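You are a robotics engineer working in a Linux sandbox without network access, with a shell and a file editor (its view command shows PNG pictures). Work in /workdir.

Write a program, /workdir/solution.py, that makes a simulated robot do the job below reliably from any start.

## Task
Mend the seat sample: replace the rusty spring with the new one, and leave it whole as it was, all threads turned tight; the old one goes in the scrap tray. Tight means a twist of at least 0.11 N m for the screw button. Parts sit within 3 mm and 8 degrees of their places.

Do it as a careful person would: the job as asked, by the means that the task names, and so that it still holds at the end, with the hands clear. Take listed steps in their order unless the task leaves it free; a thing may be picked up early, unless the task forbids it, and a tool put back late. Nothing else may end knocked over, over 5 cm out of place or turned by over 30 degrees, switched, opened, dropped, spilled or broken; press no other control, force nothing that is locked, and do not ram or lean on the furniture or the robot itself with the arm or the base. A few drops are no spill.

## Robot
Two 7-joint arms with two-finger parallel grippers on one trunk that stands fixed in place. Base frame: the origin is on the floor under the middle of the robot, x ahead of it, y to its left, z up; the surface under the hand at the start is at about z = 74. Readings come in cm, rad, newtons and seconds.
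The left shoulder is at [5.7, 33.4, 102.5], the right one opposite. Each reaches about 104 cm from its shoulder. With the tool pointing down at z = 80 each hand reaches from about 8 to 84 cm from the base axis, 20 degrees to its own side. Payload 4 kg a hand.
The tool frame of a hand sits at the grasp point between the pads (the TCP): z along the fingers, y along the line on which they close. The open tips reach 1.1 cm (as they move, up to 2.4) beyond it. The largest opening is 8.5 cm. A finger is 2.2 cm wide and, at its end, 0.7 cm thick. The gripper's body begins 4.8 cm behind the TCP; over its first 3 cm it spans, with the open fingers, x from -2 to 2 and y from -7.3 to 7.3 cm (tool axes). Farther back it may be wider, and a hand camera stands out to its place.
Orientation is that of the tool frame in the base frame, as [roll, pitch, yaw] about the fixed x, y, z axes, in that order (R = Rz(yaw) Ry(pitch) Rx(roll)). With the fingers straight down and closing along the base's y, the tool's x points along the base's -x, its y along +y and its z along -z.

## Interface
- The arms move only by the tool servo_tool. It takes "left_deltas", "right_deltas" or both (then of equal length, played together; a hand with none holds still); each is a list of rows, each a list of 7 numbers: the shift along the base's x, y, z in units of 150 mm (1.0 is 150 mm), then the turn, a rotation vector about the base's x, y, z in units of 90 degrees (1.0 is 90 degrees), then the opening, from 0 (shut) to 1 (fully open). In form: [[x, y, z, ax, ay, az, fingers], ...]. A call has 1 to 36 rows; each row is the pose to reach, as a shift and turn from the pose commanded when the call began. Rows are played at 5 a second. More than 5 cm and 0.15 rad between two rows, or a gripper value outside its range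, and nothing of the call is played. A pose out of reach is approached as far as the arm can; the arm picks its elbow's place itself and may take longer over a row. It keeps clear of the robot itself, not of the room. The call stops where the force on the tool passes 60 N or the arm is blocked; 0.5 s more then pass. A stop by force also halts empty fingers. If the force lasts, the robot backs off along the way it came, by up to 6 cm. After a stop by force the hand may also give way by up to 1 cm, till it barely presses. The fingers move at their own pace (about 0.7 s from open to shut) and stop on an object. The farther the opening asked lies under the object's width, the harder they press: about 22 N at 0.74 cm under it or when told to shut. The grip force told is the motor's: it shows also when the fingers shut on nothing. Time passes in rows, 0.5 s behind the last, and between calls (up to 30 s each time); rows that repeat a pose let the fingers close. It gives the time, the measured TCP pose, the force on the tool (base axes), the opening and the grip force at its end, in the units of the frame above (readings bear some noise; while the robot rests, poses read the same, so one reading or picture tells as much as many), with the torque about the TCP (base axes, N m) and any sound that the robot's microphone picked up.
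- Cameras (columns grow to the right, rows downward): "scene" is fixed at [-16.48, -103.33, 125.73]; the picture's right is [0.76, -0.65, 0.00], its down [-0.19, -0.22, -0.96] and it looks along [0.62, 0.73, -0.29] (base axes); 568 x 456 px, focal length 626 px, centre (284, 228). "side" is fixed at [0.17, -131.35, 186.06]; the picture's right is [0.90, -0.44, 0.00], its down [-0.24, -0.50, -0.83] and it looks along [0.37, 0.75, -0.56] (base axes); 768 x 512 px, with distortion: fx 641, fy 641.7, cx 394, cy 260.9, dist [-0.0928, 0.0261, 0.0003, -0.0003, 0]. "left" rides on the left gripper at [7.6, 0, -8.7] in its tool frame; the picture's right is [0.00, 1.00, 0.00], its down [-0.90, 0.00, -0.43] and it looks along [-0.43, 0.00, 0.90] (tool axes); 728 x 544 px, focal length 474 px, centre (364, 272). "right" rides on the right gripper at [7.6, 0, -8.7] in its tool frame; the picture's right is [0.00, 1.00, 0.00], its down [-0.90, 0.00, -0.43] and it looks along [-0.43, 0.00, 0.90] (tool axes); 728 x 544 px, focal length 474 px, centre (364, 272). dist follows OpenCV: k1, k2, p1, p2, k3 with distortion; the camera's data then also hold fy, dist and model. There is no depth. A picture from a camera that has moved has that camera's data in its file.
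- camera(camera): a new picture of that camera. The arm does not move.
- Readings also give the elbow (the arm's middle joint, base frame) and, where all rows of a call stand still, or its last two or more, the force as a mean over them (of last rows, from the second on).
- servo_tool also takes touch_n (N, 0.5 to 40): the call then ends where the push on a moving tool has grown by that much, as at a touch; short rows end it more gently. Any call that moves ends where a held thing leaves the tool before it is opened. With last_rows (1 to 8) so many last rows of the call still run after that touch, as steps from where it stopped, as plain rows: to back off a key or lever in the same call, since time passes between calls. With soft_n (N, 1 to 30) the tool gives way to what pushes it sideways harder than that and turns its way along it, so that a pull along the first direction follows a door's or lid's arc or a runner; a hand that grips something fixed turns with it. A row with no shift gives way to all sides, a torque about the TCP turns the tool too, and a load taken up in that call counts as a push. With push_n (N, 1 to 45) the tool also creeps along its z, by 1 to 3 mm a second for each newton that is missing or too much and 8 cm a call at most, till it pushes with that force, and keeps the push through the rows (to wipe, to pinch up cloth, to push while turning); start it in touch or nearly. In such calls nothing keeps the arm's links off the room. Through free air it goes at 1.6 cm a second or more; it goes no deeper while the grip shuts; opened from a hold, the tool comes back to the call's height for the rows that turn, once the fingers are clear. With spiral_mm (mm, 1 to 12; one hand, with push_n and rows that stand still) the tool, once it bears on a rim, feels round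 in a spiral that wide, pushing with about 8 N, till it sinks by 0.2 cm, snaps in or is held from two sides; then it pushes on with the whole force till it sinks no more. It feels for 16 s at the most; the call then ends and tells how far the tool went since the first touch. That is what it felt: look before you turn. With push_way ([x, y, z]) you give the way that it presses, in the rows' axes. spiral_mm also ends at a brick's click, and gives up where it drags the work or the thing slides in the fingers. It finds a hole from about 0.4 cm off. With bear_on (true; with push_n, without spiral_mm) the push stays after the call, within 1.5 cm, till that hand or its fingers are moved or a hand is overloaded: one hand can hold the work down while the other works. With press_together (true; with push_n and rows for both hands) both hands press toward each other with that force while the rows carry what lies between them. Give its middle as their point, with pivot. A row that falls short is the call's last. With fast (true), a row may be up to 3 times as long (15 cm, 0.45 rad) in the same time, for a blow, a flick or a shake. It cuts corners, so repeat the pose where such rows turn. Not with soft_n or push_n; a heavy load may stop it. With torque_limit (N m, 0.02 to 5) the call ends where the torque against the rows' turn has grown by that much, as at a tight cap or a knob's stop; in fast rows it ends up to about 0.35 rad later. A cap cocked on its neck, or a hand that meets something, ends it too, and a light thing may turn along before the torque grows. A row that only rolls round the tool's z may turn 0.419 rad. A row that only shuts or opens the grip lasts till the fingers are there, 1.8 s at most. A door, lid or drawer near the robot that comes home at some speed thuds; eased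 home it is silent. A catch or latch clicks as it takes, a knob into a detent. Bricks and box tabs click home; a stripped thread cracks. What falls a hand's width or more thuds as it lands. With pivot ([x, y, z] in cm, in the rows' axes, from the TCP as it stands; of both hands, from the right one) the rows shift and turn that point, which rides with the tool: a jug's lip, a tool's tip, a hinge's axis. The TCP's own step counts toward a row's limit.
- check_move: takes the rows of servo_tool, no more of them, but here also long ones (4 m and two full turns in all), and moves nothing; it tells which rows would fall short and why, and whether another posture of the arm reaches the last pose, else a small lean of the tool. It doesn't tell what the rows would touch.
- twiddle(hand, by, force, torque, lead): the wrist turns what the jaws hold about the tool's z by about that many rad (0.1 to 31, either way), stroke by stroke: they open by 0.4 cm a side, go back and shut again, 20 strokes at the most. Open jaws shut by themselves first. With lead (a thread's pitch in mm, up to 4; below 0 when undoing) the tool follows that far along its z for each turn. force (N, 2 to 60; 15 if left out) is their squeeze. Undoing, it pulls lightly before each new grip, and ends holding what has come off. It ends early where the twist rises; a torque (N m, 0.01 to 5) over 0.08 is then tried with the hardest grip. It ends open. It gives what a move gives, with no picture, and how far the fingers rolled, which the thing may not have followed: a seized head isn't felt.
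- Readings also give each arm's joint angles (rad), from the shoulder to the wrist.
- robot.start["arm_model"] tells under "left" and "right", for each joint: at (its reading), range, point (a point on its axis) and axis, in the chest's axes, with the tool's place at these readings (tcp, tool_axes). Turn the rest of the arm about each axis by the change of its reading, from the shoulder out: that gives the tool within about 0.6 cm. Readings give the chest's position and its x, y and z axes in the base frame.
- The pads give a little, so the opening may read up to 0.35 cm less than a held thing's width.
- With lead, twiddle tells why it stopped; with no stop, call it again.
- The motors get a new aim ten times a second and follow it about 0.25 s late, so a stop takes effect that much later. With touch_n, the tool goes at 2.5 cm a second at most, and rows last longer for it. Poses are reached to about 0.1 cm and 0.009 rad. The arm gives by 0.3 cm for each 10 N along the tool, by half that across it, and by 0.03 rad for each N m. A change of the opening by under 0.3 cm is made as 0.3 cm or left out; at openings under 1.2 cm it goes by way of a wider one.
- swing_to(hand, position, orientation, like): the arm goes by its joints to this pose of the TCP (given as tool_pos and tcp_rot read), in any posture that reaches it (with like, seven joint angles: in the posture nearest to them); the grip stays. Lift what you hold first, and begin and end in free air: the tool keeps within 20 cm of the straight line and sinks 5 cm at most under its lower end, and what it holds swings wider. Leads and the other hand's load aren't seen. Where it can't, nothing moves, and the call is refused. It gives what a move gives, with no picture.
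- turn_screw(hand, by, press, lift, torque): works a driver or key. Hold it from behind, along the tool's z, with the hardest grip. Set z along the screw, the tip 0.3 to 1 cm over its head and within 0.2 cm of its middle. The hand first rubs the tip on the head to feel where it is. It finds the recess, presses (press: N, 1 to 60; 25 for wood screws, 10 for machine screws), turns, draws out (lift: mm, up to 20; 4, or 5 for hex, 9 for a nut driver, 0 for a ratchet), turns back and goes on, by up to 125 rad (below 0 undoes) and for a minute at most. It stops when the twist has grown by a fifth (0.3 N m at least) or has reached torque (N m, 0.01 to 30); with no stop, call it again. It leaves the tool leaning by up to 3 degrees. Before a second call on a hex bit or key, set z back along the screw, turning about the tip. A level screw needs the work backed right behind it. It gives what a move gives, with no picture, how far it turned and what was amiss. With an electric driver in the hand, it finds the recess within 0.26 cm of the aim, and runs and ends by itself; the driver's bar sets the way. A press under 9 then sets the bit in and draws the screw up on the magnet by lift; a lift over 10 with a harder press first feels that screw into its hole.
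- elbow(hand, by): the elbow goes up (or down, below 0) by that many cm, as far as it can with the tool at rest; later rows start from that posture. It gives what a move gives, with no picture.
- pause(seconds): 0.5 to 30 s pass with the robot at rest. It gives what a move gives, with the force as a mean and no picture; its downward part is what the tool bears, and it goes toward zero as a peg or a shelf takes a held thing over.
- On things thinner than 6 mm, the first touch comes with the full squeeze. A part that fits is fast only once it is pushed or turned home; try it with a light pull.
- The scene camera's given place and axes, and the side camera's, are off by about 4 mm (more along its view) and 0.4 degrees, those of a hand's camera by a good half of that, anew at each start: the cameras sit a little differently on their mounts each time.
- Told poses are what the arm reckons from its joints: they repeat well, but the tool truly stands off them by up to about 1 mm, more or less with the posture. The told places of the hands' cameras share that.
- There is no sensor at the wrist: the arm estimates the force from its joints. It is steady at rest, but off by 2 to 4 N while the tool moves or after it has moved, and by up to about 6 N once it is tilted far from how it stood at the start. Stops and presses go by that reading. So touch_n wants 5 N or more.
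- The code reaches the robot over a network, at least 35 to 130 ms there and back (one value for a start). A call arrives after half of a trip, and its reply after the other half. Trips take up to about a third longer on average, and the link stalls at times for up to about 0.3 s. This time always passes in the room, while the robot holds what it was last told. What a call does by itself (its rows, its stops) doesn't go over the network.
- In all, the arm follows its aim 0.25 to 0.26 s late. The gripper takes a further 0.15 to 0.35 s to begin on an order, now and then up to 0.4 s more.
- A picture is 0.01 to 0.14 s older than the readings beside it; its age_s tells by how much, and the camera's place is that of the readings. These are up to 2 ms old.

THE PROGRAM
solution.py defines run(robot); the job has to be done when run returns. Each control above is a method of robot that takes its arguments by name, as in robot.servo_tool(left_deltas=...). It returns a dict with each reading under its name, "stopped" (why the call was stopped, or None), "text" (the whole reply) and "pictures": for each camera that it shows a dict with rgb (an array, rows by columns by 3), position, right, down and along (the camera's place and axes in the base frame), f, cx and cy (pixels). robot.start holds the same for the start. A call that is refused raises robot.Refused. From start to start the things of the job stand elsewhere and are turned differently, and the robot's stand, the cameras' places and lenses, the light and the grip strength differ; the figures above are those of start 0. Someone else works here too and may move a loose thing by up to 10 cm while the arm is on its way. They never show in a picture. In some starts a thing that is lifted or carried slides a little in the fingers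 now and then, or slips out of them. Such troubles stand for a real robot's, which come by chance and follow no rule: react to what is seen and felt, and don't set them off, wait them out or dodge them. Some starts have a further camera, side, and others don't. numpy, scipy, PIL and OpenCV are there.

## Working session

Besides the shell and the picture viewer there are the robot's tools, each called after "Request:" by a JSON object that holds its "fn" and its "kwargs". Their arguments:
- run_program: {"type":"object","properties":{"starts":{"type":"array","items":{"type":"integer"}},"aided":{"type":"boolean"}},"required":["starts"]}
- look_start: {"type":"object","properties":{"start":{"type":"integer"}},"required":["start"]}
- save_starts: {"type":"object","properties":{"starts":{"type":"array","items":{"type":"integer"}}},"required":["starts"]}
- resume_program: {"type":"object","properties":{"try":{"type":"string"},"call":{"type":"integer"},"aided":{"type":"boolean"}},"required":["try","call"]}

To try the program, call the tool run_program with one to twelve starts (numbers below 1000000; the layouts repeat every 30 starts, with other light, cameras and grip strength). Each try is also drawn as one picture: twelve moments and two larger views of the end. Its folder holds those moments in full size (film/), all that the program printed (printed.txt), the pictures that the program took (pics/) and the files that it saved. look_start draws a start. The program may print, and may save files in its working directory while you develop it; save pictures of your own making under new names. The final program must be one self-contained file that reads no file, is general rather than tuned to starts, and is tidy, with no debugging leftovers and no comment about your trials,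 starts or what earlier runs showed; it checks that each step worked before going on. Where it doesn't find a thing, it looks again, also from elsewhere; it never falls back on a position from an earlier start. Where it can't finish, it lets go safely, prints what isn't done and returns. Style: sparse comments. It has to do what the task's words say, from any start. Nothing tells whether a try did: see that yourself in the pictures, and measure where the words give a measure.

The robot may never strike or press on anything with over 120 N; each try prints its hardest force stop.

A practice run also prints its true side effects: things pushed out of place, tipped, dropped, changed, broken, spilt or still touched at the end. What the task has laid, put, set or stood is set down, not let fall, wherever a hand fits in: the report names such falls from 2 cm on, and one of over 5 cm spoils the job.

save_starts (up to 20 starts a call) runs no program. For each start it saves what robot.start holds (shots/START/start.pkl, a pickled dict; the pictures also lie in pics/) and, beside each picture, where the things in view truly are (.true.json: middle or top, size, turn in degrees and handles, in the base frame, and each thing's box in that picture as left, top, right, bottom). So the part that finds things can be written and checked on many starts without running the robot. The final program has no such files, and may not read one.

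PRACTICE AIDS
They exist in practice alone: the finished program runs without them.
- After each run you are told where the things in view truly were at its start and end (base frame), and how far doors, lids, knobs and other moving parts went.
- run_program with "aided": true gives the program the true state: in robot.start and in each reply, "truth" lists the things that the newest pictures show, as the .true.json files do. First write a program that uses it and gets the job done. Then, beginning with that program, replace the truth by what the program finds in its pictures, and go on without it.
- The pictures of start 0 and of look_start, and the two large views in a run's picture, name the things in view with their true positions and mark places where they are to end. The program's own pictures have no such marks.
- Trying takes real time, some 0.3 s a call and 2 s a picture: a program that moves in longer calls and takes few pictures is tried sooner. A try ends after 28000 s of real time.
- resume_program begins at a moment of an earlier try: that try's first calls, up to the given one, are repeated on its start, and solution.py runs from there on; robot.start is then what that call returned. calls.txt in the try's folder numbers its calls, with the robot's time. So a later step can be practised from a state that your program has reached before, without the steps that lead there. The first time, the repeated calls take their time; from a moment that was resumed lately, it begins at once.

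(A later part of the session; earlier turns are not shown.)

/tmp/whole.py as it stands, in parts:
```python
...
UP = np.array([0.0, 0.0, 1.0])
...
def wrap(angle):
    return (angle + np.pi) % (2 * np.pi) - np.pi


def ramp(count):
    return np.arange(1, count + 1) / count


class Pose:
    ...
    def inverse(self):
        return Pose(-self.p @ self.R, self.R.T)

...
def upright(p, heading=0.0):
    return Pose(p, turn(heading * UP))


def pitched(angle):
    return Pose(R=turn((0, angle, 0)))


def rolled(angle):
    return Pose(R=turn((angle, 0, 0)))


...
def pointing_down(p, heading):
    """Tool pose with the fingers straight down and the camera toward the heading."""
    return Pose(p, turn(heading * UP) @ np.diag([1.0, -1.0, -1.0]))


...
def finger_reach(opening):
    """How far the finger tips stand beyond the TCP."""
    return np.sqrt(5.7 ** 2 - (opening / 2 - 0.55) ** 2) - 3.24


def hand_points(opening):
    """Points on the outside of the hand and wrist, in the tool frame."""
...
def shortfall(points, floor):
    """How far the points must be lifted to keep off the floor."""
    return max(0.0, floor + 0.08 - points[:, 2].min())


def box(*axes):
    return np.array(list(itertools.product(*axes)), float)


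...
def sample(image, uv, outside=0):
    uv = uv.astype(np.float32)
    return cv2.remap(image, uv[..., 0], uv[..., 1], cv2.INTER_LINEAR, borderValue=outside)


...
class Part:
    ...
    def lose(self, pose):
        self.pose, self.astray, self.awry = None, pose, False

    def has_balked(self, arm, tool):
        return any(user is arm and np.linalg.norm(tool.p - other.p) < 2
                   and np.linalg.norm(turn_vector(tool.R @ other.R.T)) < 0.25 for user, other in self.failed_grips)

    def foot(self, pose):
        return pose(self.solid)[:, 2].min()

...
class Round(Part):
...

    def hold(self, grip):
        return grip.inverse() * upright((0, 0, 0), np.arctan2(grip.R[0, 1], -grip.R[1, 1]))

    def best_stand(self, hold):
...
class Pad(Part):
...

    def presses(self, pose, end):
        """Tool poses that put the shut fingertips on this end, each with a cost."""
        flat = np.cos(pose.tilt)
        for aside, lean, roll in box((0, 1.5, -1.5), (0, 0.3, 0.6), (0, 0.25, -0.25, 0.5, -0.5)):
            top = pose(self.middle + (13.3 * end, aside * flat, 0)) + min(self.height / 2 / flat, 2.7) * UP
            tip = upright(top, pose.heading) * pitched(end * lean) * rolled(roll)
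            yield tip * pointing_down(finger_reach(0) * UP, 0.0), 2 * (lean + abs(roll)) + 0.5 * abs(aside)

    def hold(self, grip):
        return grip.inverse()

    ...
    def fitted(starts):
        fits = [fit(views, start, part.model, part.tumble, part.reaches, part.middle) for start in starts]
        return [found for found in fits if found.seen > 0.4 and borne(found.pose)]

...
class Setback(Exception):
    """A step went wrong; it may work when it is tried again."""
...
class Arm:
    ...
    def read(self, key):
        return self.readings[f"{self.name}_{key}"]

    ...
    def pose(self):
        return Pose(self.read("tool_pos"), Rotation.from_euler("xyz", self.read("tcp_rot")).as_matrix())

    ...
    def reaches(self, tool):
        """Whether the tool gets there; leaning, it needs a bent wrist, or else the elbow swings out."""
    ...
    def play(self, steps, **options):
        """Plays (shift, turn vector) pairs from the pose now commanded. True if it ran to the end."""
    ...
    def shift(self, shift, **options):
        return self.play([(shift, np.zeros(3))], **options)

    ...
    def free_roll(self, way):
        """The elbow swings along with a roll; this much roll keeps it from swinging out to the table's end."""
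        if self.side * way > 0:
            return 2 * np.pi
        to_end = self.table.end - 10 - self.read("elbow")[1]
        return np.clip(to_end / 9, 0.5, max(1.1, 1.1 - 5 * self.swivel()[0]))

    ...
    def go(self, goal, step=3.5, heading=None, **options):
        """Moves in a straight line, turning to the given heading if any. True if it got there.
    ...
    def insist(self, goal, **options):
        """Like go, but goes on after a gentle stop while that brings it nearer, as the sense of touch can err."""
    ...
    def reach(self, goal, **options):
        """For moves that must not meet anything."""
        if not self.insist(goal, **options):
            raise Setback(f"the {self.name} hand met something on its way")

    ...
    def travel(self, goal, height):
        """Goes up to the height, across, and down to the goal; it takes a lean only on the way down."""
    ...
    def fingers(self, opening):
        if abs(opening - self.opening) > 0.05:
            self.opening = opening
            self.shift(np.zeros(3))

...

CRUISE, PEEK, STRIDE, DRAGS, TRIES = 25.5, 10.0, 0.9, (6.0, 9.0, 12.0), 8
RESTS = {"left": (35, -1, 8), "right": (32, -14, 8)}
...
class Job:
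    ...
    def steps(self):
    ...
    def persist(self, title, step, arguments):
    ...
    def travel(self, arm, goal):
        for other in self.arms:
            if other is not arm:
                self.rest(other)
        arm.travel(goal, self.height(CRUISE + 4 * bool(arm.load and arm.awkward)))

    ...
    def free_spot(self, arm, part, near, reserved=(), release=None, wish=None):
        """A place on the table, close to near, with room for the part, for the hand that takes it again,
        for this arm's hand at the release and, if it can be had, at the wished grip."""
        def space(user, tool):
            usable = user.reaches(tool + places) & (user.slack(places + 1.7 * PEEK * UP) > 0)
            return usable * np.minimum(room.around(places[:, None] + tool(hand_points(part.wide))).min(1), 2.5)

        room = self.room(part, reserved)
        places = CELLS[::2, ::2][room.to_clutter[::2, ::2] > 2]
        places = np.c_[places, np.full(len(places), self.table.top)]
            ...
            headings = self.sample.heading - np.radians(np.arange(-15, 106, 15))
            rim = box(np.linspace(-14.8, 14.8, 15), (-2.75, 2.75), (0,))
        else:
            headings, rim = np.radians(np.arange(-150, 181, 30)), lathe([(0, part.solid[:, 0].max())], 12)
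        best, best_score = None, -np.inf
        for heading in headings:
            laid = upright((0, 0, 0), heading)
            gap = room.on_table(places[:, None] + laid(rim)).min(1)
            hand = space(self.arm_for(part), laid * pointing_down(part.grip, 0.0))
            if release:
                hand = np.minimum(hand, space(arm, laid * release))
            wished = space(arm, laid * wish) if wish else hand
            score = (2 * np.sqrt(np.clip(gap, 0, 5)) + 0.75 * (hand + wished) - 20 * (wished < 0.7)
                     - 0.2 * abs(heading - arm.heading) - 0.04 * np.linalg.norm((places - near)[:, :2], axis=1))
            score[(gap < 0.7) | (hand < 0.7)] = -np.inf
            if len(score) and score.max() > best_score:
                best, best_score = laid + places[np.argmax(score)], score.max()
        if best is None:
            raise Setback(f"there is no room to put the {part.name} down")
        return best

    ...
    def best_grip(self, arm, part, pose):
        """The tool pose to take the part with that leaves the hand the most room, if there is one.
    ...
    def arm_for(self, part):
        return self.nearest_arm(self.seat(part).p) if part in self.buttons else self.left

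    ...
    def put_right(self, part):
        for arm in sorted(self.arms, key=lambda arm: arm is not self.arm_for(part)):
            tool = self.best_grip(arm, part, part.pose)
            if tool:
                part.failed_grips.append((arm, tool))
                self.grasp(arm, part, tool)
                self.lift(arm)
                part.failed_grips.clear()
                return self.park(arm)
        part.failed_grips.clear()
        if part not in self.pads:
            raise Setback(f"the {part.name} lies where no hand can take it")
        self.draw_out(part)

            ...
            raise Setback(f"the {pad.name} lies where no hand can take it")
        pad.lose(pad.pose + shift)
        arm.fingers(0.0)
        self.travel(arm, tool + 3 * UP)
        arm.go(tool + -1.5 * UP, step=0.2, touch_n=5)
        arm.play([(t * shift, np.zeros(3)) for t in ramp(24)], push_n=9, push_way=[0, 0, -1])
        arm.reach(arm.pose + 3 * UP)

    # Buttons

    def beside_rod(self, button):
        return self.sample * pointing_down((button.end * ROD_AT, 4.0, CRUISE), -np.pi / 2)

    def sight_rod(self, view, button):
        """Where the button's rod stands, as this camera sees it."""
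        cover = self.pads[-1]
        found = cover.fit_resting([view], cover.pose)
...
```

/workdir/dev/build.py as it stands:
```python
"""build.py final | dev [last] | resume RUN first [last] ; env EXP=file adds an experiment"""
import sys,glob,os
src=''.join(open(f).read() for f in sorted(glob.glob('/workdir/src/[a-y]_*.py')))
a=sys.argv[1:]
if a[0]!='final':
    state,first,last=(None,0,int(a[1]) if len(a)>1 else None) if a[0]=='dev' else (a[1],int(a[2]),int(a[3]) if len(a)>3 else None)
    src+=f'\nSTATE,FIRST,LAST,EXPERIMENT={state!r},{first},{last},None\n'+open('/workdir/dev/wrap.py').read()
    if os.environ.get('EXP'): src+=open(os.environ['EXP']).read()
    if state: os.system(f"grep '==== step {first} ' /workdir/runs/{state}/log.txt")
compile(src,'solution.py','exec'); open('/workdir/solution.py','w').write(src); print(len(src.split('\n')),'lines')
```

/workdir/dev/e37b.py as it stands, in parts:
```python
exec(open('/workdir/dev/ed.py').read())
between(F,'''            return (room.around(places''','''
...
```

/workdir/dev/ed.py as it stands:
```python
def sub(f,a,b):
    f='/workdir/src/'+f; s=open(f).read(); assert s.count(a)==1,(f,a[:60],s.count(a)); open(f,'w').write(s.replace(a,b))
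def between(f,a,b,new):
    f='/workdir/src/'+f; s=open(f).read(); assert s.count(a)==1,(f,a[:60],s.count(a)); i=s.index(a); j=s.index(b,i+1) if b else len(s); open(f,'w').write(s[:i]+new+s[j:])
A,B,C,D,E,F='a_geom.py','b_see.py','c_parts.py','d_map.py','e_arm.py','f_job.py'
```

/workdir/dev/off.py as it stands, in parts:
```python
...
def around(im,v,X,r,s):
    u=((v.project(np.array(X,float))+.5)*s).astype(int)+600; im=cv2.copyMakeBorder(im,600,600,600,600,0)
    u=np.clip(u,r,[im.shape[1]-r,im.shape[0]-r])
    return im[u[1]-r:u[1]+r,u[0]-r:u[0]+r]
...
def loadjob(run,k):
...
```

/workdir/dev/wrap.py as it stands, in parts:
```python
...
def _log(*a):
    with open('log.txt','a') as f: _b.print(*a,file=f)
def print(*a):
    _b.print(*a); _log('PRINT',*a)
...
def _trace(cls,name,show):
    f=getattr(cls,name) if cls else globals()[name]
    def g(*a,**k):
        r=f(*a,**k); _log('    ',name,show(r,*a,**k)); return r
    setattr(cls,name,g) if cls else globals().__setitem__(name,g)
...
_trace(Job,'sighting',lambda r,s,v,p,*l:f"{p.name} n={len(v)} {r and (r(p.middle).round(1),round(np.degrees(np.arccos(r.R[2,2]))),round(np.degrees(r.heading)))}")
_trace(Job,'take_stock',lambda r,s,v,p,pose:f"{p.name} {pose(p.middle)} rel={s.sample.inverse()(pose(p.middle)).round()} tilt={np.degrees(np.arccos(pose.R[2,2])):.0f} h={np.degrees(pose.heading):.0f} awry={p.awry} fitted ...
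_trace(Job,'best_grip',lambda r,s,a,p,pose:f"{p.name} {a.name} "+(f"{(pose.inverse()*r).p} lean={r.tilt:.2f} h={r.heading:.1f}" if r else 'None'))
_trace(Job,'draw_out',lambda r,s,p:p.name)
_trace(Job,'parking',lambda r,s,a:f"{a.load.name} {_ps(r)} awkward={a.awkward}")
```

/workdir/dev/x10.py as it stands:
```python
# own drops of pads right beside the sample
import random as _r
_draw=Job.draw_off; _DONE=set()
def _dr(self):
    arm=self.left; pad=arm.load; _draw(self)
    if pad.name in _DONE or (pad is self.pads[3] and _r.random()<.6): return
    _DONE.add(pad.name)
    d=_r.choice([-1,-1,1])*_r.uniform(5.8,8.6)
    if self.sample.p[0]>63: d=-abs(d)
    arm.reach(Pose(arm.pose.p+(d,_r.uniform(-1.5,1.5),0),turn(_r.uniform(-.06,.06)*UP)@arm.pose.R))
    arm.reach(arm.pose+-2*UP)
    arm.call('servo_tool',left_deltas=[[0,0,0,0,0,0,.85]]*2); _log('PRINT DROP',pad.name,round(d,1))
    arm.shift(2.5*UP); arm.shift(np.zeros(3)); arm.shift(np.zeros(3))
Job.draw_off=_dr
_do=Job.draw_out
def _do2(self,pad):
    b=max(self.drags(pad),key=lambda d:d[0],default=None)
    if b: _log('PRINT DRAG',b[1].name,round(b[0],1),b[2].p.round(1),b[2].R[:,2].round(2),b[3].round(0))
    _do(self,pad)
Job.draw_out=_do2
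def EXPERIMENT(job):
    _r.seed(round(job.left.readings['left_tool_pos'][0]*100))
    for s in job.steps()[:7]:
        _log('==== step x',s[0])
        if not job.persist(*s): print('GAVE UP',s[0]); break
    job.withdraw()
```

```bash
cd /workdir; awk '/^#12[4-9]\[|^#13[0-9]\[|^#14[0-3]\[/{p=1;print;next} /^#/{p=0} p&&/leant/' runs/039_start207/log.txt | sed -E 's/d=\[[^]]*\] //; s/ F=.*//' | cut -c1-150; echo; awk '/^#17[2-9]\[|^#18[0-9]\[/{p=1;print;next} /^#/{p=0} p&&/leant/' runs/039_start201/log.txt | sed -E 's/d=\[[^]]*\] //; s/ F=.*//' | cut -c1-150; sed -n 1,40p dev/wrap.py | grep -n "joint" | cut -c1-260
```

```text
#124[252|446] l elbow {'by': 30} -> [55.41 26.3  95.26] h=-1.33 q7=1.00 el=36
     ~ left hand out of reach, approached as far as the arm can: row 1 | the left upper arm leant on something, up to 22 N
#125[254|447] l n=3 a=[-0.   -0.   -0.94] o=4.6  -> [55.46 26.37 95.38] h=-2.28 q7=1.56 el=47
#126[256|450] l elbow {'by': 30} -> [55.43 26.3  95.25] h=-2.27 q7=2.04 el=34
#127[257|451] l n=2 a=[-0.   -0.   -0.66] o=4.6  -> [55.45 26.34 95.32] h=-2.93 q7=2.44 el=41
#128[259|452] l elbow {'by': 30} -> [55.43 26.32 95.28] h=-2.93 q7=2.59 el=36
#129[260|453] l n=1 a=[0. 0. 0.] o=4.6  -> [55.39 26.22 95.18] h=-2.93 q7=2.59 el=36
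#130[262|460] l n=1 a=[0. 0. 0.] o=2.2  -> [55.38 26.28 95.2 ] h=-2.93 q7=2.59 el=36
#131[267|499] l n=14 a=[0.  0.  5.6] o=2.2  -> [55.39 26.31 95.28] h=2.68 q7=-2.12 el=10
#132[268|505] l n=1 a=[0. 0. 0.] o=2.2  -> [55.39 26.31 95.28] h=2.68 q7=-2.12 el=10
#133[269|510] l n=1 a=[0. 0. 0.] o=2.2  -> [55.4  26.31 95.28] h=2.68 q7=-2.12 el=10
#134[270|514] l n=1 a=[0. 0. 0.] o=4.6  -> [55.42 26.2  95.33] h=2.67 q7=-2.12 el=10
#135[274|517] l n=10 a=[-0.  -0.  -3.9] o=4.6  -> [55.42 25.99 95.74] h=-1.24 q7=0.31 el=52
     ~ the left upper arm leant on something, up to 33 N
#136[277|519] l elbow {'by': 30} -> [55.42 26.2  95.29] h=-1.23 q7=1.01 el=33
     ~ left hand out of reach, approached as far as the arm can: row 1 | the left upper arm leant on something, up to 31 N
#137[279|521] l n=3 a=[-0.  -0.  -1.1] o=4.6  -> [55.4  26.29 95.27] h=-2.33 q7=1.67 el=46
#138[281|523] l elbow {'by': 30} -> [55.41 26.24 95.27] h=-2.33 q7=2.14 el=32
#139[282|524] l n=2 a=[-0.   -0.   -0.61] o=4.6  -> [55.53 26.3  95.38] h=-2.94 q7=2.50 el=39
#140[284|526] l elbow {'by': 30} -> [55.41 26.23 95.3 ] h=-2.94 q7=2.71 el=33
#141[285|527] l n=1 a=[ 0. -0.  0.] o=4.6  -> [55.43 26.26 95.43] h=-2.94 q7=2.71 el=33
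#142[286|532] l n=1 a=[0. 0. 0.] o=2.2  -> [55.42 26.31 95.45] h=-2.94 q7=2.71 el=33
#143[292|562] l n=14 a=[0.  0.  5.6] o=2.2  -> [55.41 26.31 95.52] h=2.67 q7=-2.06 el=9

#172[340|798] l elbow {'by': 30} -> [55.27 21.56 95.59] h=-0.33 q7=-0.10 el=34
#173[341|798] l n=2 a=[-0.   -0.   -0.63] o=4.6  -> [55.27 21.58 95.63] h=-0.97 q7=0.28 el=41
#174[343|800] l elbow {'by': 30} -> [55.27 21.58 95.56] h=-0.96 q7=0.56 el=33
#175[344|801] l n=2 a=[-0.   -0.   -0.72] o=4.6  -> [55.34 21.64 95.61] h=-1.69 q7=0.99 el=42
#176[346|802] l elbow {'by': 30} -> [55.33 21.61 95.58] h=-1.69 q7=1.26 el=34
#177[347|803] l n=2 a=[-0.   -0.   -0.68] o=4.6  -> [55.36 21.56 95.56] h=-2.37 q7=1.69 el=41
#178[349|804] l elbow {'by': 30} -> [55.35 21.56 95.52] h=-2.37 q7=2.00 el=32
#179[350|805] l n=2 a=[-0.   -0.   -0.67] o=4.6  -> [55.34 21.61 95.64] h=-3.04 q7=2.42 el=39
#180[352|807] l elbow {'by': 30} -> [55.27 21.53 95.56] h=-3.03 q7=2.66 el=33
#181[353|807] l n=1 a=[0.   0.01 0.  ] o=4.6  -> [55.44 21.36 95.51] h=-3.03 q7=2.66 el=33
#182[355|813] l n=1 a=[0. 0. 0.] o=2.2  -> [55.45 21.32 95.54] h=-3.03 q7=2.66 el=33
#183[360|837] l n=14 a=[0.  0.  5.6] o=2.2  -> [55.45 21.29 95.68] h=2.57 q7=-2.04 el=6
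#184[361|842] l n=1 a=[0. 0. 0.] o=2.2  -> [55.46 21.29 95.68] h=2.57 q7=-2.04 el=6
#185[362|847] l n=1 a=[0. 0. 0.] o=2.2  -> [55.46 21.29 95.68] h=2.57 q7=-2.04 el=6
#186[363|850] l n=1 a=[0. 0. 0.] o=4.6  -> [55.49 21.38 95.68] h=2.57 q7=-2.04 el=6
#187[367|854] l n=10 a=[-0.  -0.  -3.8] o=4.6  -> [55.6  21.4  95.88] h=-1.14 q7=0.24 el=46
     ~ the left upper arm leant on something, up to 16 N | stopped in row 10 (left hand): the arm was blocked; the commanded pose is now the measured 
#188[367|855] l n=1 a=[ 0.    0.01 -0.  ] o=4.6  -> [55.54 21.56 95.82] h=-1.14 q7=0.24 el=46
     ~ the left upper arm leant on something, up to 14 N
#189[369|862] l n=1 a=[0. 0. 0.] o=2.2  -> [55.29 21.58 95.67] h=-1.13 q7=0.24 el=46
     ~ the left upper arm leant on something, up to 8 N
23:        _log(f"#{_N[0]}[{L['time']:.0f}|{_t.time()-_T0:.0f}] {h[0]} {d} {opt or ''} -> {self.pose.p} h={self.heading:.2f} q7={self.read('joint angles')[6]:.2f} el={self.read('elbow')[1]:.0f} F={self.read('force')} Tz={self.read('torque')[2]} w={self.width} 
24:        extra=[l for l in r['text'].split('\n') if l and not l.startswith(('time','left_','right_','chest','hardest','stops so far','left joints allow','right joints allow'))]
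```

```bash
cd /workdir; cat > /tmp/r.py <<'EOF'
import re,glob,numpy as np
R=[]
for f in glob.glob('/workdir/runs/03[6-9]_start*/log.txt'):
    prev=None
    for l in open(f):
        m=re.match(r'#(\d+)\[\S+ l (?:n=\d+ d=\[(.*?)\] a=\[(.*?)\]|\w+).*-> \[(.*?)\] h=\S+ q7=(\S+) el=(\S+)',l)
        if not m: continue
        el=float(m[6])
        if m[2] and prev is not None and 'STOP' not in l:
            d=np.array(m[2].split(),float); a=np.array(m[3].split(),float)
            if abs(d).max()<1 and abs(a[:2]).max()<.03 and a[2]<-.45: R.append((-a[2],prev,(el-prev)/-a[2]))
        prev=el
R=np.array(R)
for a,b in ((.45,.8),(.8,1.3),(1.3,2),(2,3),(3,3.6),(3.6,4.5),(4.5,6)):
    s=R[(R[:,0]>=a)&(R[:,0]<b)]
    if len(s): print(a,b,len(s),'start el',np.median(s[:,1]),'rate med/max',np.median(s[:,2]).round(1),s[:,2].max().round(1))
EOF
python3 /tmp/r.py
cat > /tmp/e4.py <<'EOF'
exec(open('/workdir/dev/ed.py').read())
sub(E,"np.clip(to_end / 9, 0.5,","np.clip(to_end / 13, 0.5,")
between(C,"    def presses(self, pose, end):","    def hold(self, grip):\n        return grip.inverse()\n",'''    def touches(self, pose, end):
        """Tool poses for shut fingertips that move it toward this end, whether they press on it, and a cost.
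        Pressed on, only a flat pad comes along well; else they push against its other end."""
        flat, tool = np.cos(pose.tilt), pointing_down(finger_reach(0) * UP, 0.0)
        for aside, roll in box((0, 1.5, -1.5), (0, 0.25, -0.25, 0.5, -0.5)):
            front, back = pose(self.middle + box((13.3 * end, -16.6 * end), (aside * flat,), (0,)))
            cost = 2 * abs(roll) + 0.5 * abs(aside)
            pushing = upright(back - 0.9 * UP, pose.heading) * rolled(roll) * tool
            yield pushing + shortfall(pushing(hand_points(0.0)), self.foot(pose) + 0.15) * UP, False, cost + 1
            top = upright(front + min(self.height / 2 / flat, 2.7) * UP, pose.heading)
            for lean in (0, 0.3, 0.6):
                yield top * pitched(end * lean) * rolled(roll) * tool, True, cost + 2 * lean + 12 * min(pose.tilt, 0.5)

''')
between(F,"        part.failed_grips.clear()\n        if part not in self.pads:","    # Buttons",'''        shoves = list(self.shoves(part)) if part in self.pads else []
        if not shoves:
            part.failed_grips.clear()
            raise Setback(f"the {part.name} lies where no hand can take it")
        self.shove(part, *max(shoves, key=lambda shove: shove[0])[1:])

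    def shoves(self, pad):
        """Scored ways to shove a pad lengthwise, so that an end comes free of what it lies beside."""
        room, points = self.room(pad), hand_points(0.0)
        for end, length in box((1, -1), SHOVES):
            shifts = upright((0, 0, 0), pad.pose.heading)(box(end * np.linspace(0, length, 5), (0,), (0,)))
            ahead = room.around(pad.pose(pad.middle + (15.5 * end, 0, 0)) + shifts[1:])
            if ahead[:-1].min() < 0:
                continue
            there = pad.pose + shifts[-1]
            freed = any(self.best_grip(arm, pad, there) for arm in self.arms)
            worth = 6 * freed + 2 * min(*ahead, 1.5) + 0.3 * (np.linalg.norm(there.p - self.sample.p) - 1.5 * length)
            for arm, (tool, presses, cost) in itertools.product(self.arms, pad.touches(pad.pose, end)):
                if arm.reaches(tool + shifts).all() and not pad.has_balked(arm, tool):
                    ease = min(room.ease(tool(points) + shift) for shift in shifts[::2])
                    if ease > -np.inf:
                        yield worth + ease - cost, arm, tool, presses, shifts[-1]

    def shove(self, pad, arm, tool, presses, shift):
        pad.failed_grips.append((arm, tool))
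        pad.lose(pad.pose + shift)
        arm.fingers(0.0)
        self.travel(arm, tool + 4 * UP)
        if presses:
            arm.go(tool + -1.5 * UP, step=0.2, touch_n=5)
            arm.play([(t * shift, np.zeros(3)) for t in ramp(24)], push_n=9, push_way=[0, 0, -1])
        elif arm.insist(tool, step=0.3, touch_n=8):
            arm.insist(tool + 1.1 * shift, step=0.5, touch_n=8)
        arm.reach(arm.pose + 4 * UP)

''')
sub(F,"DRAGS, TRIES","SHOVES, TRIES")
between(F,"        \"\"\"A place on the table, close to near,","        def space(user, tool):",'''        """A place on the table, close to near, with room for the part and for this arm's hand at the release;
        if it can be had, also for the hand that takes it again and for this one at the wished grip."""
''')
between(F,"            hand = space(self.arm_for(part), laid * pointing_down(part.grip, 0.0))","            score[(gap < 0.7) | (hand < 0.7)]",'''            again = space(self.arm_for(part), laid * pointing_down(part.grip, 0.0))
            hand = space(arm, laid * release) if release else again
            both = np.minimum(hand, again)
            wished = space(arm, laid * wish) if wish else both
            score = (2 * np.sqrt(np.clip(gap, 0, 5)) + 0.75 * (both + wished) - 20 * (wished < 0.7) - 40 * (again < 0.7)
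                     - 0.2 * abs(heading - arm.heading) - 0.04 * np.linalg.norm((places - near)[:, :2], axis=1))
''')
EOF
python3 /tmp/e4.py; cat > /tmp/t4.py <<'EOF'
exec(open('/workdir/dev/off.py').read())
import collections,time
T=collections.Counter()
for run in ('039_start150','039_start201','039_start202','039_start148','039_start156','039_start147'):
  for st,k in ((4,2),(5,1)):
    if not os.path.exists(f'/workdir/runs/{run}/state{st}.pkl'): continue
    out=[]
    for d,z,roll in ((-7.2,2.3,.645),(-8,.8,0),(-8.8,2.2,-.5),(-6.3,2.75,1.1),(-3.9,5.4,1.4),(7.2,2.3,-.645),(8,.8,0),(6.3,2.75,-1.1)):
        j=loadjob(run,st); pad=j.pads[k]; j.fitted.remove(pad); pad.awry=True
        R=Rotation.from_euler('xyz',(-roll,0,np.pi/2)).as_matrix()
        P=Pose(j.sample.p+(d,0,z),R)*Pose(-pad.middle); s=''; t0=time.time()
        for i in range(3):
            pad.pose,pad.awry=P,True
            g=[a.name[0].upper() for a in j.arms if j.best_grip(a,pad,P)]
            if g: s+=g[0]; T['ok']+=1; break
            b=max(j.shoves(pad),key=lambda x:x[0],default=None)
            if not b: s+='x'; break
            s+=b[1].name[0]+'pd'[b[3]]+'%+d'%round(b[4][1]); P=P+b[4]; T['pd'[b[3]]]+=1
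        out.append(s.ljust(11)); T['n']+=1
    print(run[4:],st,j.sample.p[:2].round(),j.pads[3].pose.p[:2].round(),*out,round(time.time()-t0,1),flush=True)
print(T)
EOF
python3 /tmp/t4.py
```

```text
0.45 0.8 256 start el 30.0 rate med/max 1.6 12.8
0.8 1.3 160 start el 31.0 rate med/max 9.9 12.7
1.3 2 11 start el 26.0 rate med/max 9.9 11.2
2 3 7 start el 16.0 rate med/max 5.7 8.5
3 3.6 25 start el 10.0 rate med/max 10.3 10.6
3.6 4.5 58 start el 10.0 rate med/max 9.3 10.9
4.5 6 373 start el 9.0 rate med/max 5.9 7.9
start150 4 [61.  9.] [47.  9.] lp+6L       ld+6L       lp+6L       lp+6L       ld-12L      ld+9L       ld+9L       rd-6R       0.9
start150 5 [61.  9.] [47.  9.] lp+6L       ld+6L       lp-6L       lp+6L       ld-12L      rd-6R       rd-6R       rd-6R       0.9
start201 4 [55.  9.] [75. 26.] R           ld-6rd+6ld-6 ld-9L       lp+6ld+6L   ld-12L      lp-6L       ld+6L       ld+6L       1.0
start201 5 [55.  8.] [75. 26.] R           ld-6rd+6ld-6 ld-9L       ld-9L       lp+12L      lp-6L       ld+6L       ld+6L       1.0
start202 4 [60. 13.] [57. 39.] R           ld+6L       lp+6L       lp+6L       ld-12L      lp-6R       lp-6R       rd-6R       0.8
start202 5 [60. 13.] [57. 39.] R           ld+6L       lp+6L       lp+6L       rp+12L      lp-6R       ld+6L       rd-6R       0.8
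start148 4 [61. 18.] [47. 18.] rp+6rd-6rp+6 lp-6ld+6lp-6 lp-9L       ld-9L       ld-12L      lp-6L       lp-6L       rd-6L       0.9
start148 5 [61. 18.] [47. 18.] lp+6rd-6lp+6 lp-6ld+6lp-6 lp-9L       rp+6rp+12L  ld-12L      lp-6L       lp-6L       rd-6L       0.9
start156 4 [66. 19.] [52. 19.] rp+6L       ld+6L       lp+6L       rp+6L       ld-12L      x           x           x           0.5
start156 5 [66. 19.] [52. 19.] rp+6L       ld+6L       lp+6L       rp+6L       rp+12L      x           x           x           0.6
start147 4 [55. 13.] [42. 14.] lp+6L       ld+6L       lp+6L       ld-9L       ld-12L      lp-6L       ld+9L       lp-6L       1.1
Counter({'n': 88, 'ok': 76, 'd': 47, 'p': 45})
```

```bash
cd /workdir; python3 - <<'EOF'
s=open('dev/x10.py').read()
i=s.index('_do=Job.draw_out'); j=s.index('def EXPERIMENT')
s=s[:i]+'''_do=Job.shove
def _do2(self,pad,arm,tool,presses,shift):
    _log('PRINT SHOVE',arm.name,'drag' if presses else 'push',tool.p.round(1),tool.R[:,2].round(2),shift.round(0))
    _do(self,pad,arm,tool,presses,shift)
Job.shove=_do2
class _Late(BaseException): pass
_hunt=Job.hunt
def _h2(self,part):
    if _t.time()-_T0>2150: raise _Late()
    return _hunt(self,part)
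Job.hunt=_h2
def EXPERIMENT(job):
    _r.seed(round(job.left.readings['left_tool_pos'][0]*100))
    try:
        for s in job.steps()[:7]:
            if _t.time()-_T0>1950: raise _Late()
            if not job.persist(*s): print('GAVE UP',s[0]); break
    except _Late: print('CUT SHORT')
'''
s=s.replace("pad is self.pads[3] and _r.random()<.6","pad is self.pads[3] and _r.random()<2")
open('dev/x10.py','w').write(s)
s=open('dev/wrap.py').read()
s=s.replace("_trace(Job,'draw_out',lambda r,s,p:p.name)\n","").replace("np.arccos(pose.R[2,2])","np.arccos(min(1,pose.R[2,2]))")
open('dev/wrap.py','w').write(s)
EOF
EXP=dev/x10.py python3 dev/build.py dev; timeout 400 python3 dev/mock.py 1 2>&1 | tail -3 | cut -c1-200; grep -n "draw_out\|DRAG\|presses(" src/*.py
```

```text
2007 lines
mock done 639 618
```

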